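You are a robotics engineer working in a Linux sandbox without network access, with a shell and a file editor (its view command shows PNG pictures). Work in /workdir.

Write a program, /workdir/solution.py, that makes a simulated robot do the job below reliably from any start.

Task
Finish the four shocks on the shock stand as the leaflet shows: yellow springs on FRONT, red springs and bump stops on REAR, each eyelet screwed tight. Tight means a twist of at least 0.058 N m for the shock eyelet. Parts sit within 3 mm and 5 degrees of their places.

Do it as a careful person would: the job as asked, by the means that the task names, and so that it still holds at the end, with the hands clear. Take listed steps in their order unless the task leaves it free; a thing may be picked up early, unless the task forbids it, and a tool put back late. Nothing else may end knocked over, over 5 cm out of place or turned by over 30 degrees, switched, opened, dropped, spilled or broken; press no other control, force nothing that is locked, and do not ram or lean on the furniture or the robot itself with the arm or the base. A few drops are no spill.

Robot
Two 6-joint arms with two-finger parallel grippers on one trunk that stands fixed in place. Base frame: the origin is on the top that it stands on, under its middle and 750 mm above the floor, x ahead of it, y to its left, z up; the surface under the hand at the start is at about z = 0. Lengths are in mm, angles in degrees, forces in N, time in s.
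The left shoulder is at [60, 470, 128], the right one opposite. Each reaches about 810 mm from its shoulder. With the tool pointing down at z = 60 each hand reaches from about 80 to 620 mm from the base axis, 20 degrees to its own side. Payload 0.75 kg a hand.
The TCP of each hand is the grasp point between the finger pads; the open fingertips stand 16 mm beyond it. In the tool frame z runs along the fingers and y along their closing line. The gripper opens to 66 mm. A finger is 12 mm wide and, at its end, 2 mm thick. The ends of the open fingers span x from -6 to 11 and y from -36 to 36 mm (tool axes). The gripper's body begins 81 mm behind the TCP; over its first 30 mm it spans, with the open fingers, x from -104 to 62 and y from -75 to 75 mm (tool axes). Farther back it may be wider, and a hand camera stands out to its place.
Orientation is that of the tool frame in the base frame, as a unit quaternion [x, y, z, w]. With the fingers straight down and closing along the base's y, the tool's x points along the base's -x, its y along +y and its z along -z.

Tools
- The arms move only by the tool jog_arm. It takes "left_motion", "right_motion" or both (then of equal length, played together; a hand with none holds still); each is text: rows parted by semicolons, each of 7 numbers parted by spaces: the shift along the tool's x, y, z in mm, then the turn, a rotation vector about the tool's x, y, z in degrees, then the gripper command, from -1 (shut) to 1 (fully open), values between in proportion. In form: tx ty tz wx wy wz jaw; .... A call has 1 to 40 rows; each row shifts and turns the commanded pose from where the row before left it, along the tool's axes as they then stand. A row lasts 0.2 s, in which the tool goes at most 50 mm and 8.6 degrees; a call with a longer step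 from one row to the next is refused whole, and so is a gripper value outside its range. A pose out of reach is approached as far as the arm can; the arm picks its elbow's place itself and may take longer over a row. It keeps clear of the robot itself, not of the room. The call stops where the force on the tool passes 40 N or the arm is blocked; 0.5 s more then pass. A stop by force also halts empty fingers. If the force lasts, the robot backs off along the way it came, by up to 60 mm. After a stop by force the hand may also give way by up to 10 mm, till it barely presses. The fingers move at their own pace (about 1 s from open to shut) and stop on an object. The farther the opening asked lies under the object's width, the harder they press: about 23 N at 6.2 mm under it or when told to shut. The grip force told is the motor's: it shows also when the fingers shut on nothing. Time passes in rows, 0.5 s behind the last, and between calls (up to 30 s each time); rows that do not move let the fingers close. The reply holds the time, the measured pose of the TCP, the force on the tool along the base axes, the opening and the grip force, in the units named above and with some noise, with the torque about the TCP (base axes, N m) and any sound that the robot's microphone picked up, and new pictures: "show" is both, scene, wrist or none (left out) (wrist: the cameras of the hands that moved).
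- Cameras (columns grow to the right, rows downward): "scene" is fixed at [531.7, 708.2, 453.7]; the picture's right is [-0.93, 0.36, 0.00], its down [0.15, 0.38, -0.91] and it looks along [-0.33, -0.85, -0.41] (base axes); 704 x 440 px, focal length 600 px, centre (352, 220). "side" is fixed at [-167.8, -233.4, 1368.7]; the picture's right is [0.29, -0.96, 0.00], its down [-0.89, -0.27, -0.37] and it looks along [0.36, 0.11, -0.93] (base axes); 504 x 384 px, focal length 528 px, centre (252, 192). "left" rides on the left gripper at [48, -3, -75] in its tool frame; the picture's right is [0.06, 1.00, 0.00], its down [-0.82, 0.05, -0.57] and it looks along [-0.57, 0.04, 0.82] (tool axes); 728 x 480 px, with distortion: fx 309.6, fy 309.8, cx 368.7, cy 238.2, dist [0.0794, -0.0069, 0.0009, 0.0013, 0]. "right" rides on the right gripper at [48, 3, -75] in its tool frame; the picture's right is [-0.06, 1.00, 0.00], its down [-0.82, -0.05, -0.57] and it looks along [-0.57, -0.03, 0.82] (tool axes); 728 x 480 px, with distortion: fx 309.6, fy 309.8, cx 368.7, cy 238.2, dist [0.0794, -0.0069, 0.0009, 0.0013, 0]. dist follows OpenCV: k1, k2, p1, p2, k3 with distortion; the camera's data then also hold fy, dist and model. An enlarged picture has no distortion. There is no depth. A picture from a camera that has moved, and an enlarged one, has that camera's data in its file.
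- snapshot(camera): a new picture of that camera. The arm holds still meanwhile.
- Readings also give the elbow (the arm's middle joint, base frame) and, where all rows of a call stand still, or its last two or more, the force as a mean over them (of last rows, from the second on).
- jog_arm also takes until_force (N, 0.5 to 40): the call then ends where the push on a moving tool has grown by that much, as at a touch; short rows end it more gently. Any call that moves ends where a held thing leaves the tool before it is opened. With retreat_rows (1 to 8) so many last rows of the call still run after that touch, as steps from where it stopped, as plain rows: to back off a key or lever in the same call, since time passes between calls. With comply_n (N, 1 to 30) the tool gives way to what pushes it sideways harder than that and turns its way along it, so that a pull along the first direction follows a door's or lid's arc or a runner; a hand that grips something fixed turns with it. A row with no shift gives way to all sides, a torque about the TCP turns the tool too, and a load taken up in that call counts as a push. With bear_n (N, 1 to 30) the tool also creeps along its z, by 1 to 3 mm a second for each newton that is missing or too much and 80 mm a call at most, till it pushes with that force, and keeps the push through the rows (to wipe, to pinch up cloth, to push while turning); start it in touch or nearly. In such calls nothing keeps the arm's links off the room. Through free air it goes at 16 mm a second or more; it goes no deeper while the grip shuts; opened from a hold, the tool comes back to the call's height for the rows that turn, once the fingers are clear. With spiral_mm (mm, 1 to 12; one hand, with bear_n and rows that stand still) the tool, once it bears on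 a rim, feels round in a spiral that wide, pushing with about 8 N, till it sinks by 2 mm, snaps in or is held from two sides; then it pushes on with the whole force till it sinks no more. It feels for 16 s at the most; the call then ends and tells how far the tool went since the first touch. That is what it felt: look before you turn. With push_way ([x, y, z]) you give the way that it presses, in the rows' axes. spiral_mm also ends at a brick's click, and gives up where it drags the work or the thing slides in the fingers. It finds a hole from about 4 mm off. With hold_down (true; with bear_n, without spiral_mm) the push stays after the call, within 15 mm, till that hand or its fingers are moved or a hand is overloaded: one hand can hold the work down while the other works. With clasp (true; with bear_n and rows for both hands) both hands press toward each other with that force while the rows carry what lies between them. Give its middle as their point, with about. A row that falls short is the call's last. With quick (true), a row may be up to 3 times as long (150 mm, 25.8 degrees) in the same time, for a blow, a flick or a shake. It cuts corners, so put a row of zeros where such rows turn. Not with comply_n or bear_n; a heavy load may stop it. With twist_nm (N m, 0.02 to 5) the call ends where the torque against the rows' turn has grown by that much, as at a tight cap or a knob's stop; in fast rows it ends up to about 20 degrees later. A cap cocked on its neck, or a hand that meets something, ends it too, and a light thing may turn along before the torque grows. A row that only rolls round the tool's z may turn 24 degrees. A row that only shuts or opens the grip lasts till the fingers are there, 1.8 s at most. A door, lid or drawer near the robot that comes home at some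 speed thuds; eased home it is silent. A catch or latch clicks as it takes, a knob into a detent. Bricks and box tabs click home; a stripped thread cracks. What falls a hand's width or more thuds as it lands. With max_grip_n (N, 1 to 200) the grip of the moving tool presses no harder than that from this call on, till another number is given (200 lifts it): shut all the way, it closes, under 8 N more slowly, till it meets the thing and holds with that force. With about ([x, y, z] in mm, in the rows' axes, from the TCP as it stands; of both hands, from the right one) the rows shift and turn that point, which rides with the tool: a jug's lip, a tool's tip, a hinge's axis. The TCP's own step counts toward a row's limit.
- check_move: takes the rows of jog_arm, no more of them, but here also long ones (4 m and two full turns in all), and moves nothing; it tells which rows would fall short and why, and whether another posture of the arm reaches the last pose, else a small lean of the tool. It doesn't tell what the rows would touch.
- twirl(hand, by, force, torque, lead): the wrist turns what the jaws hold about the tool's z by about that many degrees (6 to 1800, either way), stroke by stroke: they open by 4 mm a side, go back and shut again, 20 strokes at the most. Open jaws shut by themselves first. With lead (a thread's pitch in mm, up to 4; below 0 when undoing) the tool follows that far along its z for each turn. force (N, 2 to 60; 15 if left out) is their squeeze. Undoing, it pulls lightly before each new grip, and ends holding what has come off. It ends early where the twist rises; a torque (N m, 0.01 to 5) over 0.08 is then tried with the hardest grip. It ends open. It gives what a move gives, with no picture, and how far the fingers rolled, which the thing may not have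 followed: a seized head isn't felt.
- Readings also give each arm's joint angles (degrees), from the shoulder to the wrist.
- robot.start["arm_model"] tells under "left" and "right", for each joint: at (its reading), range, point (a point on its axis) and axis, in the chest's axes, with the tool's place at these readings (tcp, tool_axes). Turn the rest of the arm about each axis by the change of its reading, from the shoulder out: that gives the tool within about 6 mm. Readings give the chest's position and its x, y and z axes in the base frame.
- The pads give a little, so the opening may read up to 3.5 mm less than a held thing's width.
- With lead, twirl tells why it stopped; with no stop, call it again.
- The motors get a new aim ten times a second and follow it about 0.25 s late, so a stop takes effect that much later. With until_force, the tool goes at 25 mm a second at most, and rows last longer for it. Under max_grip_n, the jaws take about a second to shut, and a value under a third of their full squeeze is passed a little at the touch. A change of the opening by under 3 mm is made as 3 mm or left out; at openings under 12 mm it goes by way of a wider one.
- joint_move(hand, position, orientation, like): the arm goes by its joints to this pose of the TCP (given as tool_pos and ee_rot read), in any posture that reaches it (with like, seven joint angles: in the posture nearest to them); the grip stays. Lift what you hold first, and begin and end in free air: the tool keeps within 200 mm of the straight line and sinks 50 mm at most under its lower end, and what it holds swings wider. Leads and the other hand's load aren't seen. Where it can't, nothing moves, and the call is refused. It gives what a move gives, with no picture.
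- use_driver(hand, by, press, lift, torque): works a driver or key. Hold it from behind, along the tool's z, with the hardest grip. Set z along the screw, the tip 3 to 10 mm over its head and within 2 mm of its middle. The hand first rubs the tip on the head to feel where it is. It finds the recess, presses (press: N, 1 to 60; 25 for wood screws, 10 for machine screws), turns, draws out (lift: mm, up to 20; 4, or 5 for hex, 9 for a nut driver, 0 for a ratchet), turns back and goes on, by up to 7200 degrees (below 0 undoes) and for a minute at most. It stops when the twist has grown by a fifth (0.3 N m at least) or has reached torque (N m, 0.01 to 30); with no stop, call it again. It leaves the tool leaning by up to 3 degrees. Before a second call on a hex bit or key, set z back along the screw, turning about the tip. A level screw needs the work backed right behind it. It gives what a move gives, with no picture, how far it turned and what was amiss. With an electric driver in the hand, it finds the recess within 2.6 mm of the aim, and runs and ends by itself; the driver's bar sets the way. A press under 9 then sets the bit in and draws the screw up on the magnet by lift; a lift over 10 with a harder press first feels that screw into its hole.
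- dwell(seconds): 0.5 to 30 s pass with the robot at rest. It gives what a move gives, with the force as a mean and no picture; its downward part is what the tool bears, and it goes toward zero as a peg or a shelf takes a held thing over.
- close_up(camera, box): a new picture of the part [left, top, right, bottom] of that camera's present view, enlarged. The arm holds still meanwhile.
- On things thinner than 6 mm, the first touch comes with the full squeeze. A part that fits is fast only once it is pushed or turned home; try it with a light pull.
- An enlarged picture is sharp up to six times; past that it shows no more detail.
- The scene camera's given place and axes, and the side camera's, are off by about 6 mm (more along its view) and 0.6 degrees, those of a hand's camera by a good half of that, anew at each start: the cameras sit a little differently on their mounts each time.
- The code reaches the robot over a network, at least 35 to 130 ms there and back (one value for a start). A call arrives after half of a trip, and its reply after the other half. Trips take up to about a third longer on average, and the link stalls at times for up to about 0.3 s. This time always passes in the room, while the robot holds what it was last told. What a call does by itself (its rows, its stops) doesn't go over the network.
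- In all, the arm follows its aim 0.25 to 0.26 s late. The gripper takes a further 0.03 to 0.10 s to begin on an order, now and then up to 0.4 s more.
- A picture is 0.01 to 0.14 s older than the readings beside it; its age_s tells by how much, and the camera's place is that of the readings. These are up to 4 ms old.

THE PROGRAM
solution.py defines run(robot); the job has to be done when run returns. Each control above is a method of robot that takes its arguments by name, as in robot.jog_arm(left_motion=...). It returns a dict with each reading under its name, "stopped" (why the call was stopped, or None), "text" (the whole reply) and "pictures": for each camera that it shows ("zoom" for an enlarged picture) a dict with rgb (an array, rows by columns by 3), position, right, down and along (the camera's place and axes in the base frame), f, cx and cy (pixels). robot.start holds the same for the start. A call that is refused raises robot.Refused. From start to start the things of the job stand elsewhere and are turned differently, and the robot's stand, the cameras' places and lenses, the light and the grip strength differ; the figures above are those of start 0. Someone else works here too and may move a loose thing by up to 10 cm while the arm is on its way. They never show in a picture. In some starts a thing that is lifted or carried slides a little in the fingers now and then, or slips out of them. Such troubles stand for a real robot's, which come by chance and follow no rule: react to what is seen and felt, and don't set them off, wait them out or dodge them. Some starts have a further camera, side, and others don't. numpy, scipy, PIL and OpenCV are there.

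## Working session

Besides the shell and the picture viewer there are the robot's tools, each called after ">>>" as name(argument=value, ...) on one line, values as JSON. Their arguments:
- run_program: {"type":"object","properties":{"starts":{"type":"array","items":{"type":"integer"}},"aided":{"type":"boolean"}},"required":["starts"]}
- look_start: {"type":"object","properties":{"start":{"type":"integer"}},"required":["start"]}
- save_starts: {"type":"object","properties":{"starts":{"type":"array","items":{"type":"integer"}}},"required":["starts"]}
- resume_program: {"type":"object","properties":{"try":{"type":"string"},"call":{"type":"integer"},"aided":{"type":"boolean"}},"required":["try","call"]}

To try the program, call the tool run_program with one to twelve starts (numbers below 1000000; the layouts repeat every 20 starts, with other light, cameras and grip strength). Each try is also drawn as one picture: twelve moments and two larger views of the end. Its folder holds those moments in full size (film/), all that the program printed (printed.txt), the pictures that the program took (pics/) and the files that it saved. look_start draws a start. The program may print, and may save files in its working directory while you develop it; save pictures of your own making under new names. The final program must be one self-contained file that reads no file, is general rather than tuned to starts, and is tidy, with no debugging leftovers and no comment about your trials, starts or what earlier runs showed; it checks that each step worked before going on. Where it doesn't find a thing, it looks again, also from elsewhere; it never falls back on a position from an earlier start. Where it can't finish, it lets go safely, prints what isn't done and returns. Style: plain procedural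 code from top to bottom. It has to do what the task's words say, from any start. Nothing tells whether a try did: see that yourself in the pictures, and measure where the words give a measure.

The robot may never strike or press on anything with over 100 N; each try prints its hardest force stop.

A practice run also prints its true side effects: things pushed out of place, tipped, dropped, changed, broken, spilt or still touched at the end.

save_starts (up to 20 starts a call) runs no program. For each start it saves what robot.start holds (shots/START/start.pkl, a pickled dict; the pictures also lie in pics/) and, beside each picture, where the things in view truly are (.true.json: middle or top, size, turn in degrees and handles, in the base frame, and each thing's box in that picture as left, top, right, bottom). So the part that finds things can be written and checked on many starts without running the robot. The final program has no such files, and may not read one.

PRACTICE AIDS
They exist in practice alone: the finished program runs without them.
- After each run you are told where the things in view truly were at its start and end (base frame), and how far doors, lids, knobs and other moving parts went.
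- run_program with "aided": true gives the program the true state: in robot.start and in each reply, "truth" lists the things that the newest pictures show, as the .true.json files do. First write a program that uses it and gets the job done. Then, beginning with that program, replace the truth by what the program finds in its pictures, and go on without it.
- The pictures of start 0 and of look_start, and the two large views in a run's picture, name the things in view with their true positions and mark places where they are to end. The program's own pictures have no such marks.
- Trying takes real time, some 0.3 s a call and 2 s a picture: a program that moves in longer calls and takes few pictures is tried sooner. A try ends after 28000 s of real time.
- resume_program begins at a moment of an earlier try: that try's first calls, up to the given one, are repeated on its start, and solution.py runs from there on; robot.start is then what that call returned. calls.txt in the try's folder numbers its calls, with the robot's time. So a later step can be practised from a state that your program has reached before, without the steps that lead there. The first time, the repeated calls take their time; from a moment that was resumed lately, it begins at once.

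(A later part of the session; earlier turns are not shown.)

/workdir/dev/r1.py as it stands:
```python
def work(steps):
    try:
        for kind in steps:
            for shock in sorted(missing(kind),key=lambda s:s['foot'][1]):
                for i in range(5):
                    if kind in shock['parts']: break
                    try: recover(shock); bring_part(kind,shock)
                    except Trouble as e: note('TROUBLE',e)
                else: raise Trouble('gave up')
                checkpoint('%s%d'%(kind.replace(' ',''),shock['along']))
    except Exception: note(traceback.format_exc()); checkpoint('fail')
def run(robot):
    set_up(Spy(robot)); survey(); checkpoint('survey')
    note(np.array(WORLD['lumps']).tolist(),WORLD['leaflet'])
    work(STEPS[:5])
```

```bash
cd /workdir; ls; wc -l src/*.py dev/hooks.py dev/r1.py; cat src/p0_head.py
```

```text
build.py
dev
pics
runs
shots
solution.py
src
start0
v
  100 src/p0_head.py
  265 src/p1_arm.py
  251 src/p2_grid.py
  163 src/p3_room.py
  217 src/p4_shapes.py
  261 src/p5_survey.py
  195 src/p6_plans.py
  181 src/p7_work.py
   11 src/p8_run.py
   27 dev/hooks.py
   15 dev/r1.py
 1686 total
"""Finishes the four shocks on the shock stand.

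Lengths are in mm, angles in radians unless a name says otherwise, and poses are 4 x 4 matrices.
The world frame is that of the grid on the cutting mat, which lies close to the base frame.
"""
import cv2
import numpy as np
from scipy.optimize import least_squares
from scipy.spatial.transform import Rotation

DEG = np.pi / 180
HANDS = ("left", "right")
SIDE = {"left": 1, "right": -1}
X, Y, Z = np.eye(3)
HALF_TURN = np.diag([-1.0, 1.0, -1.0, 1.0])

STEPS = ("collar", "bump stop", "short spring", "long spring", "cup", "eyelet")
PARTS_OF = {"FRONT": ("collar", "short spring", "cup", "eyelet"),
            "REAR": ("collar", "bump stop", "long spring", "cup", "eyelet")}
MAT_Z = 16.0
STAND_Z = 34.0

ARM = {}
WORLD = {}


class Trouble(Exception):
    """A step cannot be carried out."""


def note(*a): pass  #D
def keep(*a): pass  #D
def dump(*a): pass  #D
def state(*a): pass  #D


# ---------------------------------------------------------------- geometry

def rot(vector):
    return cv2.Rodrigues(np.asarray(vector, float))[0]


def rotvec(matrix):
    return Rotation.from_matrix(matrix).as_rotvec()


def pose(rotation, position):
    result = np.eye(4)
    result[:3, :3], result[:3, 3] = rotation, position
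    return result


def shift(vector):
    return pose(np.eye(3), vector)


def lifted(frame, height):
    return shift(Z * height) @ frame


def turn_about(point, vector):
    rotation = rot(vector)
    return pose(rotation, point - rotation @ point)


def inverse(frame):
    return pose(frame[:3, :3].T, -frame[:3, :3].T @ frame[:3, 3])


def apply(frame, points):
    return np.asarray(points) @ frame[:3, :3].T + frame[:3, 3]


def unit(vector):
    return vector / np.maximum(np.linalg.norm(vector, axis=-1, keepdims=True), 1e-9)


def wrap(angle, period=2 * np.pi):
    return (angle + period / 2) % period - period / 2


def align(start, end):
    """The shortest rotation that takes one direction to another."""
    axis = np.cross(start, end)
    if np.linalg.norm(axis) < 1e-9:
        return np.eye(3) if start @ end > 0 else rot(unit(np.cross(start, [0.6, 0.8, 0.1])) * np.pi)
    return rot(unit(axis) * np.arctan2(np.linalg.norm(axis), start @ end))


def downward(yaw, pitch=0.0):
    """A tool orientation with a level closing line. A positive pitch lifts the camera's side."""
    return rot(Z * yaw) @ np.diag([-1.0, 1.0, -1.0]) @ rot(Y * pitch)


def heading(frame):
    return np.arctan2(-frame[0, 1], frame[1, 1])


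def tilt_of(frame):
    return np.arccos(np.clip(frame[2, 2], -1, 1))
```

```bash
cd /workdir; cat src/p1_arm.py src/p2_grid.py
```

```text
# ---------------------------------------------------------------- the arms

HAND_TO_TOOL = np.array([[0.0, 0, 1], [0, 1, 0], [-1, 0, 0]])
FRICTION = np.array([0.3, 0.5, 0.4, 0.15, 0.1, 0.3]) * DEG
STICKING = np.array([0.35, 0.3, 0.2, -1, -1, 0.4]) * DEG
SAG = np.array([0.0, 0.9, 0.55, 0.0, 0.15, 0.1]) * DEG
LOWEST_ANGLES = np.array([-73, -112, 13, -150, 15, -170]) * DEG
HIGHEST_ANGLES = np.array([73, 40, 132, 150, 122, 170]) * DEG
CALIBRATION_SPREAD = np.r_[[2.5 * DEG] * 6, [4.0] * 3, [0.4 * DEG] * 3, [6.0, 6.0, 3.0], [0.2 * DEG] * 3]
FULL_GAP = 66.0


def set_up_arms(robot):
    start = robot.start
    for hand in HANDS:
        model = start["arm_model"][hand]
        points = np.array([model["point"][1], model["point"][3], model["point"][5], model["tcp"]])
        ARM[hand] = {"shoulder": points[0] + start["chest position"],
                     "links": np.linalg.norm(np.diff(points, axis=0), axis=1),
                     "errors": np.zeros(18), "foot": np.eye(4), "sightings": [], "residual": None,
                     "sag": SAG.copy(), "bias": np.zeros(6), "passes": 0, "in step": False,
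                     "opening": FULL_GAP, "held": None}
    take_readings(start)
    for hand in HANDS:
        ARM[hand]["aim"] = ARM[hand]["read"]
        ARM[hand]["mount"] = inverse(ARM[hand]["read"]) @ camera_as_read(start["pictures"][hand])


def take_readings(reply):
    for hand in HANDS:
        if hand + "_tool_pos" in reply:
            rotation = Rotation.from_quat(reply[hand + "_ee_rot"]).as_matrix()
            ARM[hand].update(read=pose(rotation, reply[hand + "_tool_pos"]), gap=reply[hand + "_finger_gap"],
                             force=np.array(reply[hand + "_ft_force"]), twist=reply[hand + "_torque"][2])
    return reply


def camera_as_read(picture):
    axes = np.array([picture["right"], picture["down"], picture["along"]]).T
    return pose(Rotation.from_matrix(axes).as_matrix(), picture["position"])


def joints(hand, tool):
    """Pan, lift, elbow bend, forearm roll, wrist pitch and spin for a pose of the tool."""
    upper, fore, palm = ARM[hand]["links"]
    wrist = tool[:3, 3] - palm * tool[:3, 2] - ARM[hand]["shoulder"]
    pan = np.arctan2(wrist[1], wrist[0])
    bend = np.arccos(min((wrist @ wrist - upper ** 2 - fore ** 2) / (2 * upper * fore), 1.0))
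    lift = -np.arctan2(wrist[2], np.hypot(*wrist[:2])) - np.arctan2(fore * np.sin(bend), upper + fore * np.cos(bend))
    rest = (rot(Z * pan) @ rot(Y * (lift + bend))).T @ tool[:3, :3] @ HAND_TO_TOOL.T
    return np.array([pan, lift, bend, np.arctan2(rest[1, 0], -rest[2, 0]),
                     np.arctan2(np.hypot(*rest[0, 1:]), rest[0, 0]), np.arctan2(rest[0, 1], rest[0, 2])])


def linkage(hand, angles):
    """A point on each joint's axis, the axes, and the pose of the tool."""
    upper, fore, palm = ARM[hand]["links"]
    point, rotation, points, axes = ARM[hand]["shoulder"], np.eye(3), [], []
    for axis, angle, length in zip((Z, Y, Y, X, Y, X), angles, (0, upper, fore, 0, 0, palm)):
        points.append(point)
        axes.append(rotation @ axis)
        rotation = rotation @ rot(axis * angle)
        point = point + length * rotation[:, 0]
    return np.array(points), np.array(axes), pose(rotation @ HAND_TO_TOOL, point)


def arm_foot(hand, errors):
    return shift(errors[12:15]) @ turn_about(ARM[hand]["shoulder"], errors[15:18])


def camera_mount(hand, errors=None):
    errors = ARM[hand]["errors"] if errors is None else errors
    return ARM[hand]["mount"] @ pose(rot(errors[9:12]), errors[6:9])


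def with_residual(hand, tool, sign):
    """Near the last picture, adds or takes off what the arm's model could not explain in that picture."""
    if ARM[hand]["residual"] is None:
        return tool
    seen_at, move, turn = ARM[hand]["residual"]
    apart = np.linalg.norm(tool[:3, 3] - seen_at[:3, 3]) + 150 * np.linalg.norm(tool[:3, :3] - seen_at[:3, :3])
    weight = sign * np.exp(-(apart / 120) ** 2)
    return pose(rot(turn * weight) @ tool[:3, :3], tool[:3, 3] + move * weight)


def tool_at(hand, angles):
    """The true pose of the tool when the joints read these angles."""
    arm = ARM[hand]
    return with_residual(hand, arm["foot"] @ linkage(hand, angles + arm["errors"][:6])[2], 1)


def true_tool(hand):
    return tool_at(hand, joints(hand, ARM[hand]["read"]))


def angles_for(hand, tool):
    """What the joints read when the tool truly has this pose."""
    arm = ARM[hand]
    return joints(hand, inverse(arm["foot"]) @ with_residual(hand, tool, -1)) - arm["errors"][:6]


def reach_margin(hand, tool):
    """The angle that the joint nearest to its limit has left."""
    angles = angles_for(hand, tool)
    return min(np.min(angles - LOWEST_ANGLES), np.min(HIGHEST_ANGLES - angles))


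def leaned(hand, tool, pivot=None):
    """The pose, leaned toward the shoulder about a point as far as reaching it requires."""
    pivot = tool[:3, 3] if pivot is None else pivot
    axis = unit(np.cross(pivot - ARM[hand]["shoulder"], Z))
    for lean in np.r_[np.arange(0, 6, 0.25), np.arange(6, 45)] * DEG:
        result = turn_about(pivot, axis * lean) @ tool
        angles = angles_for(hand, result)
        if angles[2] > LOWEST_ANGLES[2] and angles[4] < HIGHEST_ANGLES[4]:
            return result
    return tool


def calibrate(hand, read, camera, covariance):
    """Fits the offsets of joints, camera and foot to all places at which the camera has seen itself."""
    arm = ARM[hand]
    certainty = np.linalg.inv(2 * covariance + np.diag(np.r_[[0.2] * 3, [0.04 * DEG] * 3] ** 2))
    arm["sightings"] = arm["sightings"][:9] + arm["sightings"][9:][-24:] + [(joints(hand, read), camera, certainty)]
    errors = arm["errors"]
    for _ in range(3 if len(arm["sightings"]) < 6 else 1):
        normal, pull = np.diag(CALIBRATION_SPREAD ** -2), -errors * CALIBRATION_SPREAD ** -2
        foot, mount = arm_foot(hand, errors), camera_mount(hand, errors)
        for angles, seen, weight in arm["sightings"]:
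            points, axes, tool = linkage(hand, angles + errors[:6])
            points, expected = apply(foot, points), foot @ tool @ mount
            place, rotation, zero = expected[:3, 3], expected[:3, :3], np.zeros((3, 3))
            slope = np.block([[np.cross(axes, place - points).T, rotation, zero, np.eye(3),
                               np.cross(np.eye(3), place - points[0]).T],
                              [axes.T, zero, rotation, zero, np.eye(3)]])
            miss = np.r_[seen[:3, 3] - place, rotvec(seen[:3, :3] @ rotation.T)]
            if len(arm["sightings"]) > 6:
                weight = weight / np.sqrt(1 + miss @ weight @ miss / 12)
            normal += slope.T @ weight @ slope
            pull += slope.T @ weight @ miss
        errors = errors + np.linalg.solve(normal, pull)
    arm.update(errors=errors, foot=arm_foot(hand, errors), residual=None)
    seen, expected = camera @ inverse(camera_mount(hand)), tool_at(hand, joints(hand, read))
    arm["residual"] = (seen, seen[:3, 3] - expected[:3, 3], rotvec(seen[:3, :3] @ expected[:3, :3].T))


def jog(hand, rows, rest=1, **options):
    """Plays rows of shifts and turns (in degrees) with the present opening, and then rows of rest."""
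    arm = ARM[hand]
    jaw = 2 * arm["opening"] / FULL_GAP - 1
    rows = [[*row, jaw] for row in list(rows) + [np.zeros(6)] * rest]
    for first in range(0, len(rows), 40):
        text = ";".join(" ".join("%.4f" % value for value in row) for row in rows[first:first + 40])
        reply = take_readings(WORLD["robot"].jog_arm(**{hand + "_motion": text}, **options))
        if reply["stopped"] or "out of reach" in reply["text"]:
            arm.update({"aim": arm["read"], "in step": False})
            return reply["stopped"] or "the pose is out of reach"
    return None


def play(hand, path, rest=1, **options):
    """Sends the motors' aim through the given joint angles, one row each."""
    rows = []
    for angles in path:
        aim = linkage(hand, np.r_[angles[:2], max(angles[2], 4 * DEG), angles[3:]])[2]
        step = inverse(ARM[hand]["aim"]) @ aim
        turn = rotvec(step[:3, :3])
        count = int(max(np.linalg.norm(step[:3, 3]) / 48, np.linalg.norm(turn) / (8.4 * DEG))) + 1
        rows += [np.r_[rot(turn * i / count).T @ step[:3, 3], turn / DEG] / count for i in range(count)]
        ARM[hand]["aim"] = aim
    stop = jog(hand, rows, rest, **options)
    if stop:
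        raise Trouble("the %s arm was stopped: %s" % (hand, stop))


def set_opening(hand, opening, **options):
    ARM[hand]["opening"] = opening
    play(hand, [], **options)


def get_in_step(hand):
    """Gives the arm an aim that is exactly known. The hand has to be in free air."""
    aim = linkage(hand, joints(hand, ARM[hand]["read"]) - ARM[hand]["sag"])[2]
    try:
        take_readings(WORLD["robot"].joint_move(hand=hand, position=aim[:3, 3].tolist(),
                                                orientation=Rotation.from_matrix(aim[:3, :3]).as_quat().tolist()))
        ARM[hand].update({"aim": aim, "in step": True})
    except WORLD["robot"].Refused as refusal:
        print("The %s arm goes on from its readings: %s" % (hand, refusal))


def follow(hand, legs, pace=36.0, rest=1):
    """Moves along legs, each a list of joint angles, at up to pace mm a row and easing at their ends."""
    arm = ARM[hand]
    last, path = joints(hand, arm["aim"]), []
    for leg in legs:
        corners = np.array([last] + [angles - arm["sag"] for angles in leg])
        tools = np.array([linkage(hand, angles)[2] for angles in corners])
        lengths = np.maximum(np.linalg.norm(np.diff(tools[:, :3, 3], axis=0), axis=1) / pace,
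                             np.linalg.norm(np.diff(tools[:, :3, :3], axis=0), axis=(1, 2)) / (11 * DEG))
        way = np.r_[0, np.cumsum(lengths + 1e-6)]
        count = int(1.4 * way[-1]) + 1
        shares = np.arange(1, count + 1) / count
        eased = (shares - 0.4 * np.sin(2 * np.pi * shares) / (2 * np.pi)) * way[-1]
        path += list(np.array([np.interp(eased, way, column) for column in corners.T]).T)
        last = corners[-1]
    play(hand, path, rest)
    arm.update(bias=np.zeros(6), passes=0)


def offset_from(hand, goal, tip):
    """How far a point that rides with the tool is from where a pose puts it."""
    return apply(true_tool(hand), tip) - apply(goal, tip)


def hover(hand, goal, tip, tolerance, passes=5):
    """Comes down on a pose in free air, with a run-up in every joint so that friction leaves the same lag each time.

    This is repeated until the tip is near enough, and teaches how the arm lags there.
    """
    arm = ARM[hand]
    angles = angles_for(hand, goal)
    way = angles - angles_for(hand, leaned(hand, lifted(goal, 10), apply(lifted(goal, 10), tip)))
    signs = np.where(np.abs(way) > 0.3 * DEG, np.sign(way), 1)
    signs[1] = 1
    extra = signs * np.maximum(1.3 * DEG - way * signs, 0)
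    for count in range(passes):
        end = angles - arm["sag"] - arm["bias"] + FRICTION * signs
        play(hand, [end - way - extra * share for share in (1, 1, 0.6)]
             + [end - (way + 0.4 * extra) * share for share in (0.8, 0.55, 0.3, 0.1, 0)])
        arm["bias"] = arm["bias"] + (joints(hand, arm["read"]) - angles) / (arm["passes"] + 1.3)
        arm["passes"] = min(arm["passes"] + 1, 2)
        offset = offset_from(hand, goal, tip)
        note("hover", offset)  #D
        if np.hypot(*offset[:2]) < tolerance * (1 + 0.15 * count) and abs(offset[2]) < 3.0:
            return


def nudge(hand, goal, tip, free=True):
    """A short straight move. Joints that would hardly turn stay stuck, and the others make up for them."""
    arm = ARM[hand]
    now = joints(hand, arm["read"])
    points, axes, tool = linkage(hand, now)
    slope = np.r_[np.cross(axes, apply(tool, tip) - points).T, axes.T * 60] * np.c_[[1, 1, 0.6, 1, 1, 1]]
    wanted = angles_for(hand, goal) - now
    moving = np.abs(wanted) > STICKING
    change = np.zeros(6)
    change[moving] = np.linalg.lstsq(slope[:, moving], slope @ wanted, rcond=None)[0]
    start = now - arm["sag"] - arm["bias"] + FRICTION * np.clip(change / (0.1 * DEG), -1, 1)
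    count = int(np.linalg.norm(offset_from(hand, goal, tip)) / 4) + 2
    play(hand, [start + change * (i + 1) / count for i in range(count)])
    if free:
        arm["bias"] = arm["bias"] + 0.3 * (np.abs(change) > 0.15 * DEG) * (joints(hand, arm["read"]) - now - change)
    note("nudge", offset_from(hand, goal, tip), change / DEG, (joints(hand, arm["read"]) - now - change) / DEG, arm["force"], arm["gap"])  #D
    return offset_from(hand, goal, tip)


def slide(hand, goal, tip, free=True):
    """Goes straight up or down to a pose, unless it is held up. Returns how far from it the tip ends."""
    height = offset_from(hand, goal, tip)[2]
    for rise in np.linspace(height, 0, int(abs(height) / 16) + 2)[1:]:
        step = leaned(hand, lifted(goal, rise), apply(lifted(goal, rise), tip))
        if nudge(hand, step, tip, free)[2] * np.sign(height) > 6:
            break
    return offset_from(hand, goal, tip)
# ---------------------------------------------------------------- pictures, and the camera's place from the mat's grid

def rays(view, pixels):
    """Directions in the camera's frame, with a depth of one."""
    matrix = np.array([[view["f"], 0, view["cx"]], [0, view.get("fy", view["f"]), view["cy"]], [0, 0, 1.0]])
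    flat = cv2.undistortPoints(np.asarray(pixels, float).reshape(-1, 1, 2), matrix,
                               np.asarray(view.get("dist", np.zeros(5)), float)).reshape(-1, 2)
    return np.c_[flat, np.ones(len(flat))]


def project(view, points, camera=None):
    camera = view["camera"] if camera is None else camera
    local = (points - camera[:3, 3]) @ camera[:3, :3]
    depth = np.maximum(local[..., 2], 1e-3)
    x, y = np.clip(local[..., 0] / depth, -2, 2), np.clip(local[..., 1] / depth, -2, 2)
    if "dist" in view:
        k1, k2, p1, p2, k3 = view["dist"]
        r = x * x + y * y
        gain = 1 + r * (k1 + r * (k2 + r * k3))
        x, y = x * gain + 2 * p1 * x * y + p2 * (r + 2 * x * x), y * gain + p1 * (r + 2 * y * y) + 2 * p2 * x * y
    return np.stack([view["f"] * x + view["cx"], view.get("fy", view["f"]) * y + view["cy"]], -1)


def in_picture(view, pixels, border=1):
    height, width = view["rgb"].shape[:2]
    return ((pixels[..., 0] > border) & (pixels[..., 0] < width - 1 - border)
            & (pixels[..., 1] > border) & (pixels[..., 1] < height - 1 - border))


def sample(image, pixels):
    flat = pixels.astype(np.float32).reshape(len(pixels), -1, 2)
    values = cv2.remap(image, flat[..., 0], flat[..., 1], cv2.INTER_LINEAR, borderMode=cv2.BORDER_REPLICATE)
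    return values.reshape(pixels.shape[:-1] + image.shape[2:])


def on_level(camera, directions, height):
    directions = directions @ camera[:3, :3].T
    depth = (height - camera[2, 3]) / np.minimum(directions[:, 2], -1e-3)
    return camera[:3, 3] + directions * depth[:, None], depth


def top_view(view, image, camera, xs, ys, height=MAT_Z):
    points = np.stack(np.broadcast_arrays(xs[:, None], ys[None, :], height), -1).astype(np.float32)
    pixels = project(view, points, camera.astype(np.float32))
    return sample(image, pixels), in_picture(view, pixels)


def peak(values):
    return np.clip(0.5 * (values[0] - values[2]) / np.minimum(values[0] - 2 * values[1] + values[2], -1e-9), -1, 1)


def grid_waves(fine, valid):
    """For patches of a top view that show the grid: their middles and the grid's two wave vectors."""
    size, bins = 56, np.arange(-36, 37) / 256
    transform = np.exp(-2j * np.pi * np.outer(bins, np.arange(size))) * np.hanning(size)
    along, across = np.meshgrid(bins, bins, indexing="ij")
    sector = (along > 0.075) & (along < 0.13) & (np.abs(across) < 0.3 * along)
    band = np.abs(np.hypot(along, across) - 0.1) < 0.04
    middles, waves = [], []
    for i in range(0, len(fine) - size, 24):
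        for j in range(0, len(fine) - size, 24):
            if valid[i:i + size, j:j + size].mean() < 0.8:
                continue
            spectrum = np.abs(transform @ fine[i:i + size, j:j + size] @ transform.T)
            found = []
            for power in (spectrum, spectrum.T):
                a, b = np.unravel_index(np.argmax(power * sector), power.shape)
                if power[a, b] >= max(4 * np.median(power[band]), power[a - 1:a + 2, b - 1:b + 2].max()):
                    found.append([bins[a] + peak(power[a - 1:a + 2, b]) / 256,
                                  bins[b] + peak(power[a, b - 1:b + 2]) / 256])
            if len(found) == 2:
                middles.append([i + 27.5, j + 27.5])
                waves.append([found[0], found[1][::-1]])
    return np.array(middles), np.array(waves)


def rough_grid_fit(view, grey, camera):
    """Finds the camera's attitude and height from the grid's look, and its place within one cell."""
    xs, ys = camera[0, 3] + np.arange(-320, 320.0), camera[1, 3] + np.arange(-320, 320.0)

    def fine_detail():
        image, valid = top_view(view, grey, camera, xs, ys)
        return np.clip(image - cv2.GaussianBlur(image, (0, 0), 3), -0.04, 0.04) * valid, valid

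    for _ in range(2):
        middles, waves = grid_waves(*fine_detail())
        if len(middles) < 4:
            return None
        offsets = np.c_[middles - 320, np.full(len(middles), MAT_Z - camera[2, 3])]

        def misfit(change):
            def moved(points):
                turned = points @ rot(change[:3]).T
                return turned[:, :2] / turned[:, 2:] * points[:, 2:] * (1 + change[3])
            slopes = np.stack([moved(offsets + axis) - moved(offsets) for axis in (X, Y)], 2)
            return np.r_[(slopes - 10 * waves).ravel(), 0.02 * change]

        change = np.zeros(4)
        for scale in (0.02, 0.007):
            change = least_squares(misfit, change, loss="cauchy", f_scale=scale).x
        good = np.abs(misfit(change)[:-4].reshape(-1, 4)).max(1) < 0.04
        if good.sum() < 3:
            return None
        directions = offsets[good] @ camera[:3, :3]
        camera = pose(rot(change[:3]) @ camera[:3, :3], camera[:3, 3] + Z * (camera[2, 3] - MAT_Z) * change[3])
    patches = on_level(camera, directions, MAT_Z)[0]
    middle = patches[np.argmin(np.linalg.norm(patches - patches.mean(0), axis=1))]
    weight = sum(np.outer(np.exp(-(xs - x) ** 2 / 400), np.exp(-(ys - y) ** 2 / 400))
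                 * np.exp(-((x - middle[0]) ** 2 + (y - middle[1]) ** 2) / 2e4) for x, y, _ in patches)
    fine = fine_detail()[0] * weight
    phases = np.angle([fine.sum(1) @ np.exp(0.2j * np.pi * xs), fine.sum(0) @ np.exp(0.2j * np.pi * ys)])
    return shift(np.r_[-phases / (0.2 * np.pi), 0]) @ camera


def grid_line_points(view, grey, camera):
    """The brightest line across each side of each cell: ray, axis, strength and cell."""
    half = int(np.clip((camera[2, 3] - MAT_Z) * 1.6, 200, 330) // 10)
    corner = np.round(camera[:2, 3] / 10) * 10 - half * 10
    steps = np.arange(40 * half + 20) * 0.5 - 5
    image, valid = top_view(view, grey, camera, corner[0] + steps, corner[1] + steps)
    found = []
    for axis, (values, seen) in enumerate(((image, valid), (image.T, valid.T))):
        values = values[:, 10:-10].reshape(len(steps), 2 * half, 20)[:, :, 3:18].mean(2)
        values = cv2.GaussianBlur(values, (1, 0), sigmaX=0.01, sigmaY=1.4)
        seen = seen[:, 10:-10].reshape(2 * half + 1, 20, 2 * half, 20).all((1, 3))
        ridge = 2 * values - np.roll(values, 2, 0) - np.roll(values, -2, 0)
        ridge, values = (a.reshape(2 * half + 1, 20, 2 * half).transpose(0, 2, 1) for a in (ridge, values))
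        best = ridge[..., 2:19].argmax(2) + 2
        around = [np.take_along_axis(ridge, (best + k)[..., None], 2)[..., 0] for k in (-1, 0, 1)]
        strength = around[1]
        good = (seen & (strength > 0.004) & (strength < 0.25) & (np.ptp(values, axis=2) < 0.04 + 3 * strength)
                & (np.abs(values[..., -1] - values[..., 0]) < 0.06 + strength))
        line, cell = np.nonzero(good)
        rows = np.zeros((len(line), 7))
        rows[:, axis] = corner[axis] + line * 10 + ((best + peak(around))[good] - 10) * 0.5
        rows[:, 1 - axis] = corner[1 - axis] + cell * 10 + 5
        rows[:, 2], rows[:, 3], rows[:, 4] = MAT_Z, axis, strength[good]
        rows[:, 5 + axis], rows[:, 6 - axis] = line, cell
        found.append(rows)
    found = np.vstack(found)
    local = apply(inverse(camera), found[:, :3])
    return local / local[:, 2:], found[:, 3].astype(int), found[:, 4], found[:, 5:].astype(int)


def fine_grid_fit(view, grey, camera, trust):
    """Moves the camera until the lines seen lie on the grid. trust is how far off it may be, in mm."""
    start = camera
    prior = np.diag(np.r_[[trust] * 3, [trust / 250] * 3] ** -2)
    for scales in ((1.5, 1, 0.7), (0.7, 0.5, 0.35), (0.35, 0.3))[trust < 2:]:
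        directions, axis, strength, cell = grid_line_points(view, grey, camera)
        if len(axis) < 60:
            return None
        each = np.arange(len(axis))
        for scale in scales:
            points, depth = on_level(camera, directions, MAT_Z)
            offsets = points - camera[:3, 3]
            miss = wrap(points[each, axis], 10)
            slope = np.eye(3)[axis]
            slope[:, 2] = -offsets[each, axis] / offsets[:, 2]
            pixel = np.maximum(np.linalg.norm(slope, axis=1) * depth / view["f"], 0.4)
            hit = (1 + (miss / (scale * np.maximum(1, pixel))) ** 2) ** -2 * (pixel < 2.2)
            hits = np.zeros((2, *cell.max(0) + 2), np.float32)
            hits[axis, cell[:, 0], cell[:, 1]] = hit
            support = np.sqrt(np.abs(cv2.blur(hits[0], (3, 3)) * cv2.blur(hits[1], (3, 3))))[cell[:, 0], cell[:, 1]]
            weight = hit * (support / (0.3 * pixel)) ** 2
            slope = np.c_[slope, np.cross(offsets, slope)]
            drift = np.r_[camera[:3, 3] - start[:3, 3], rotvec(camera[:3, :3] @ start[:3, :3].T)]
            normal = slope.T * weight @ slope + prior
            change = -np.linalg.solve(normal, slope.T * weight @ miss + prior @ drift)
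            camera = pose(rot(change[3:]) @ camera[:3, :3], camera[:3, 3] + change[:3])
    good = (hit > 0.3) & (support > 0.45)
    if good.sum() < 40:
        return None
    return {"camera": camera, "points": points[good], "axis": axis[good], "strength": strength[good],
            "covariance": np.linalg.inv(normal)}


def bold_phase(fit):
    """Where the bold lines lie within their period of 50 mm, along x and y."""
    phases = []
    for axis in (0, 1):
        mine = fit["axis"] == axis
        number = np.round(fit["points"][mine, axis] / 10).astype(int) % 5
        phases.append(10.0 * np.argmax([np.median(fit["strength"][mine][number == k]) if (number == k).sum() > 3
                                        else 0 for k in range(5)]))
    return np.array(phases)


def first_grid_fit(view, grey, expected):
    """A fit for an arm that is not yet calibrated. The bold lines tell which cell is which."""
    rough = rough_grid_fit(view, grey, expected)
    fit = None if rough is None else fine_grid_fit(view, grey, rough, 20.0)
    if fit is None or len(fit["points"]) < 200:
        return None
    moved = fit["camera"][:2, 3] - expected[:2, 3]
    bold = WORLD.setdefault("bold", bold_phase(fit) - np.round(moved / 10) * 10)
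    move = np.r_[wrap(moved + bold - bold_phase(fit), 50) - moved, 0]
    return dict(fit, camera=shift(move) @ fit["camera"], points=fit["points"] + move)


def locate(view):
    """Gives a view its camera's true pose, from the grid where it shows, which also calibrates the arm."""
    hand = view["hand"]
    read, count = camera_as_read(view) @ inverse(ARM[hand]["mount"]), len(ARM[hand]["sightings"])
    expected = tool_at(hand, joints(hand, read)) @ camera_mount(hand)
    grey = np.log(view["rgb"].astype(np.float32).mean(2) + 25)
    fit = first_grid_fit(view, grey, expected) if count < 6 else fine_grid_fit(view, grey, expected, 1.0)
    if fit is None and count >= 3:
        fit = fine_grid_fit(view, grey, expected, 2.5)
    if fit is None:
        view.update(camera=expected, mat=np.zeros((0, 3)))
    else:
        view.update(camera=fit["camera"], mat=fit["points"])
        calibrate(hand, read, fit["camera"], fit["covariance"])
    return view


def as_view(picture, hand):
    return dict(picture, cx=picture["cx"] - 0.5, cy=picture["cy"] - 0.5, hand=hand, gap=ARM[hand]["gap"])


def look(hand):
    return locate(as_view(WORLD["robot"].snapshot(camera=hand)["pictures"][hand], hand))


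def tool_in(view):
    return view["camera"] @ inverse(camera_mount(view["hand"]))


def enlarge(view, centre, size):
    """An enlarged picture of a ball of space, taken while the arm still stands where it took the view."""
    u, v = project(view, np.asarray(centre, float))
    half = np.clip(0.55 * size * view["f"] / np.linalg.norm(centre - view["camera"][:3, 3]), 40, 230)
    height, width = view["rgb"].shape[:2]
    u, v = np.clip(u, 1.5 * half, width - 1.5 * half), np.clip(v, half, height - half)
    box = [int(u - 1.5 * half), int(v - half), int(u + 1.5 * half), int(v + half)]
    zoom = as_view(WORLD["robot"].close_up(camera=view["hand"], box=box)["pictures"]["zoom"], view["hand"])
    return dict(zoom, camera=view["camera"] @ inverse(camera_as_read(view)) @ camera_as_read(zoom))


def behind_fingers(view, points):
    mount = camera_mount(view["hand"])
    eye, ends = mount[:3, 3], apply(mount @ inverse(view["camera"]), points)
    hidden = np.zeros(points.shape[:-1], bool)
    for side in (-1, 1):
        normals = np.array([[0, 0, 1], [0, -side, 0], [0, side, 0.21], [1, 0, 0.23], [-1, 0, 0.29]])
        limits = np.array([17, 1 - view["gap"] / 2, 6.5 + view["gap"] / 2, 12.5, 8.5])
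        rates = (ends - eye) @ normals.T
        shares = (limits - normals @ eye) / np.where(rates == 0, 1e-9, rates)
        hidden |= np.where(rates < 0, shares, 0).max(-1) < np.where(rates >= 0, shares, 1).min(-1)
    return hidden
```

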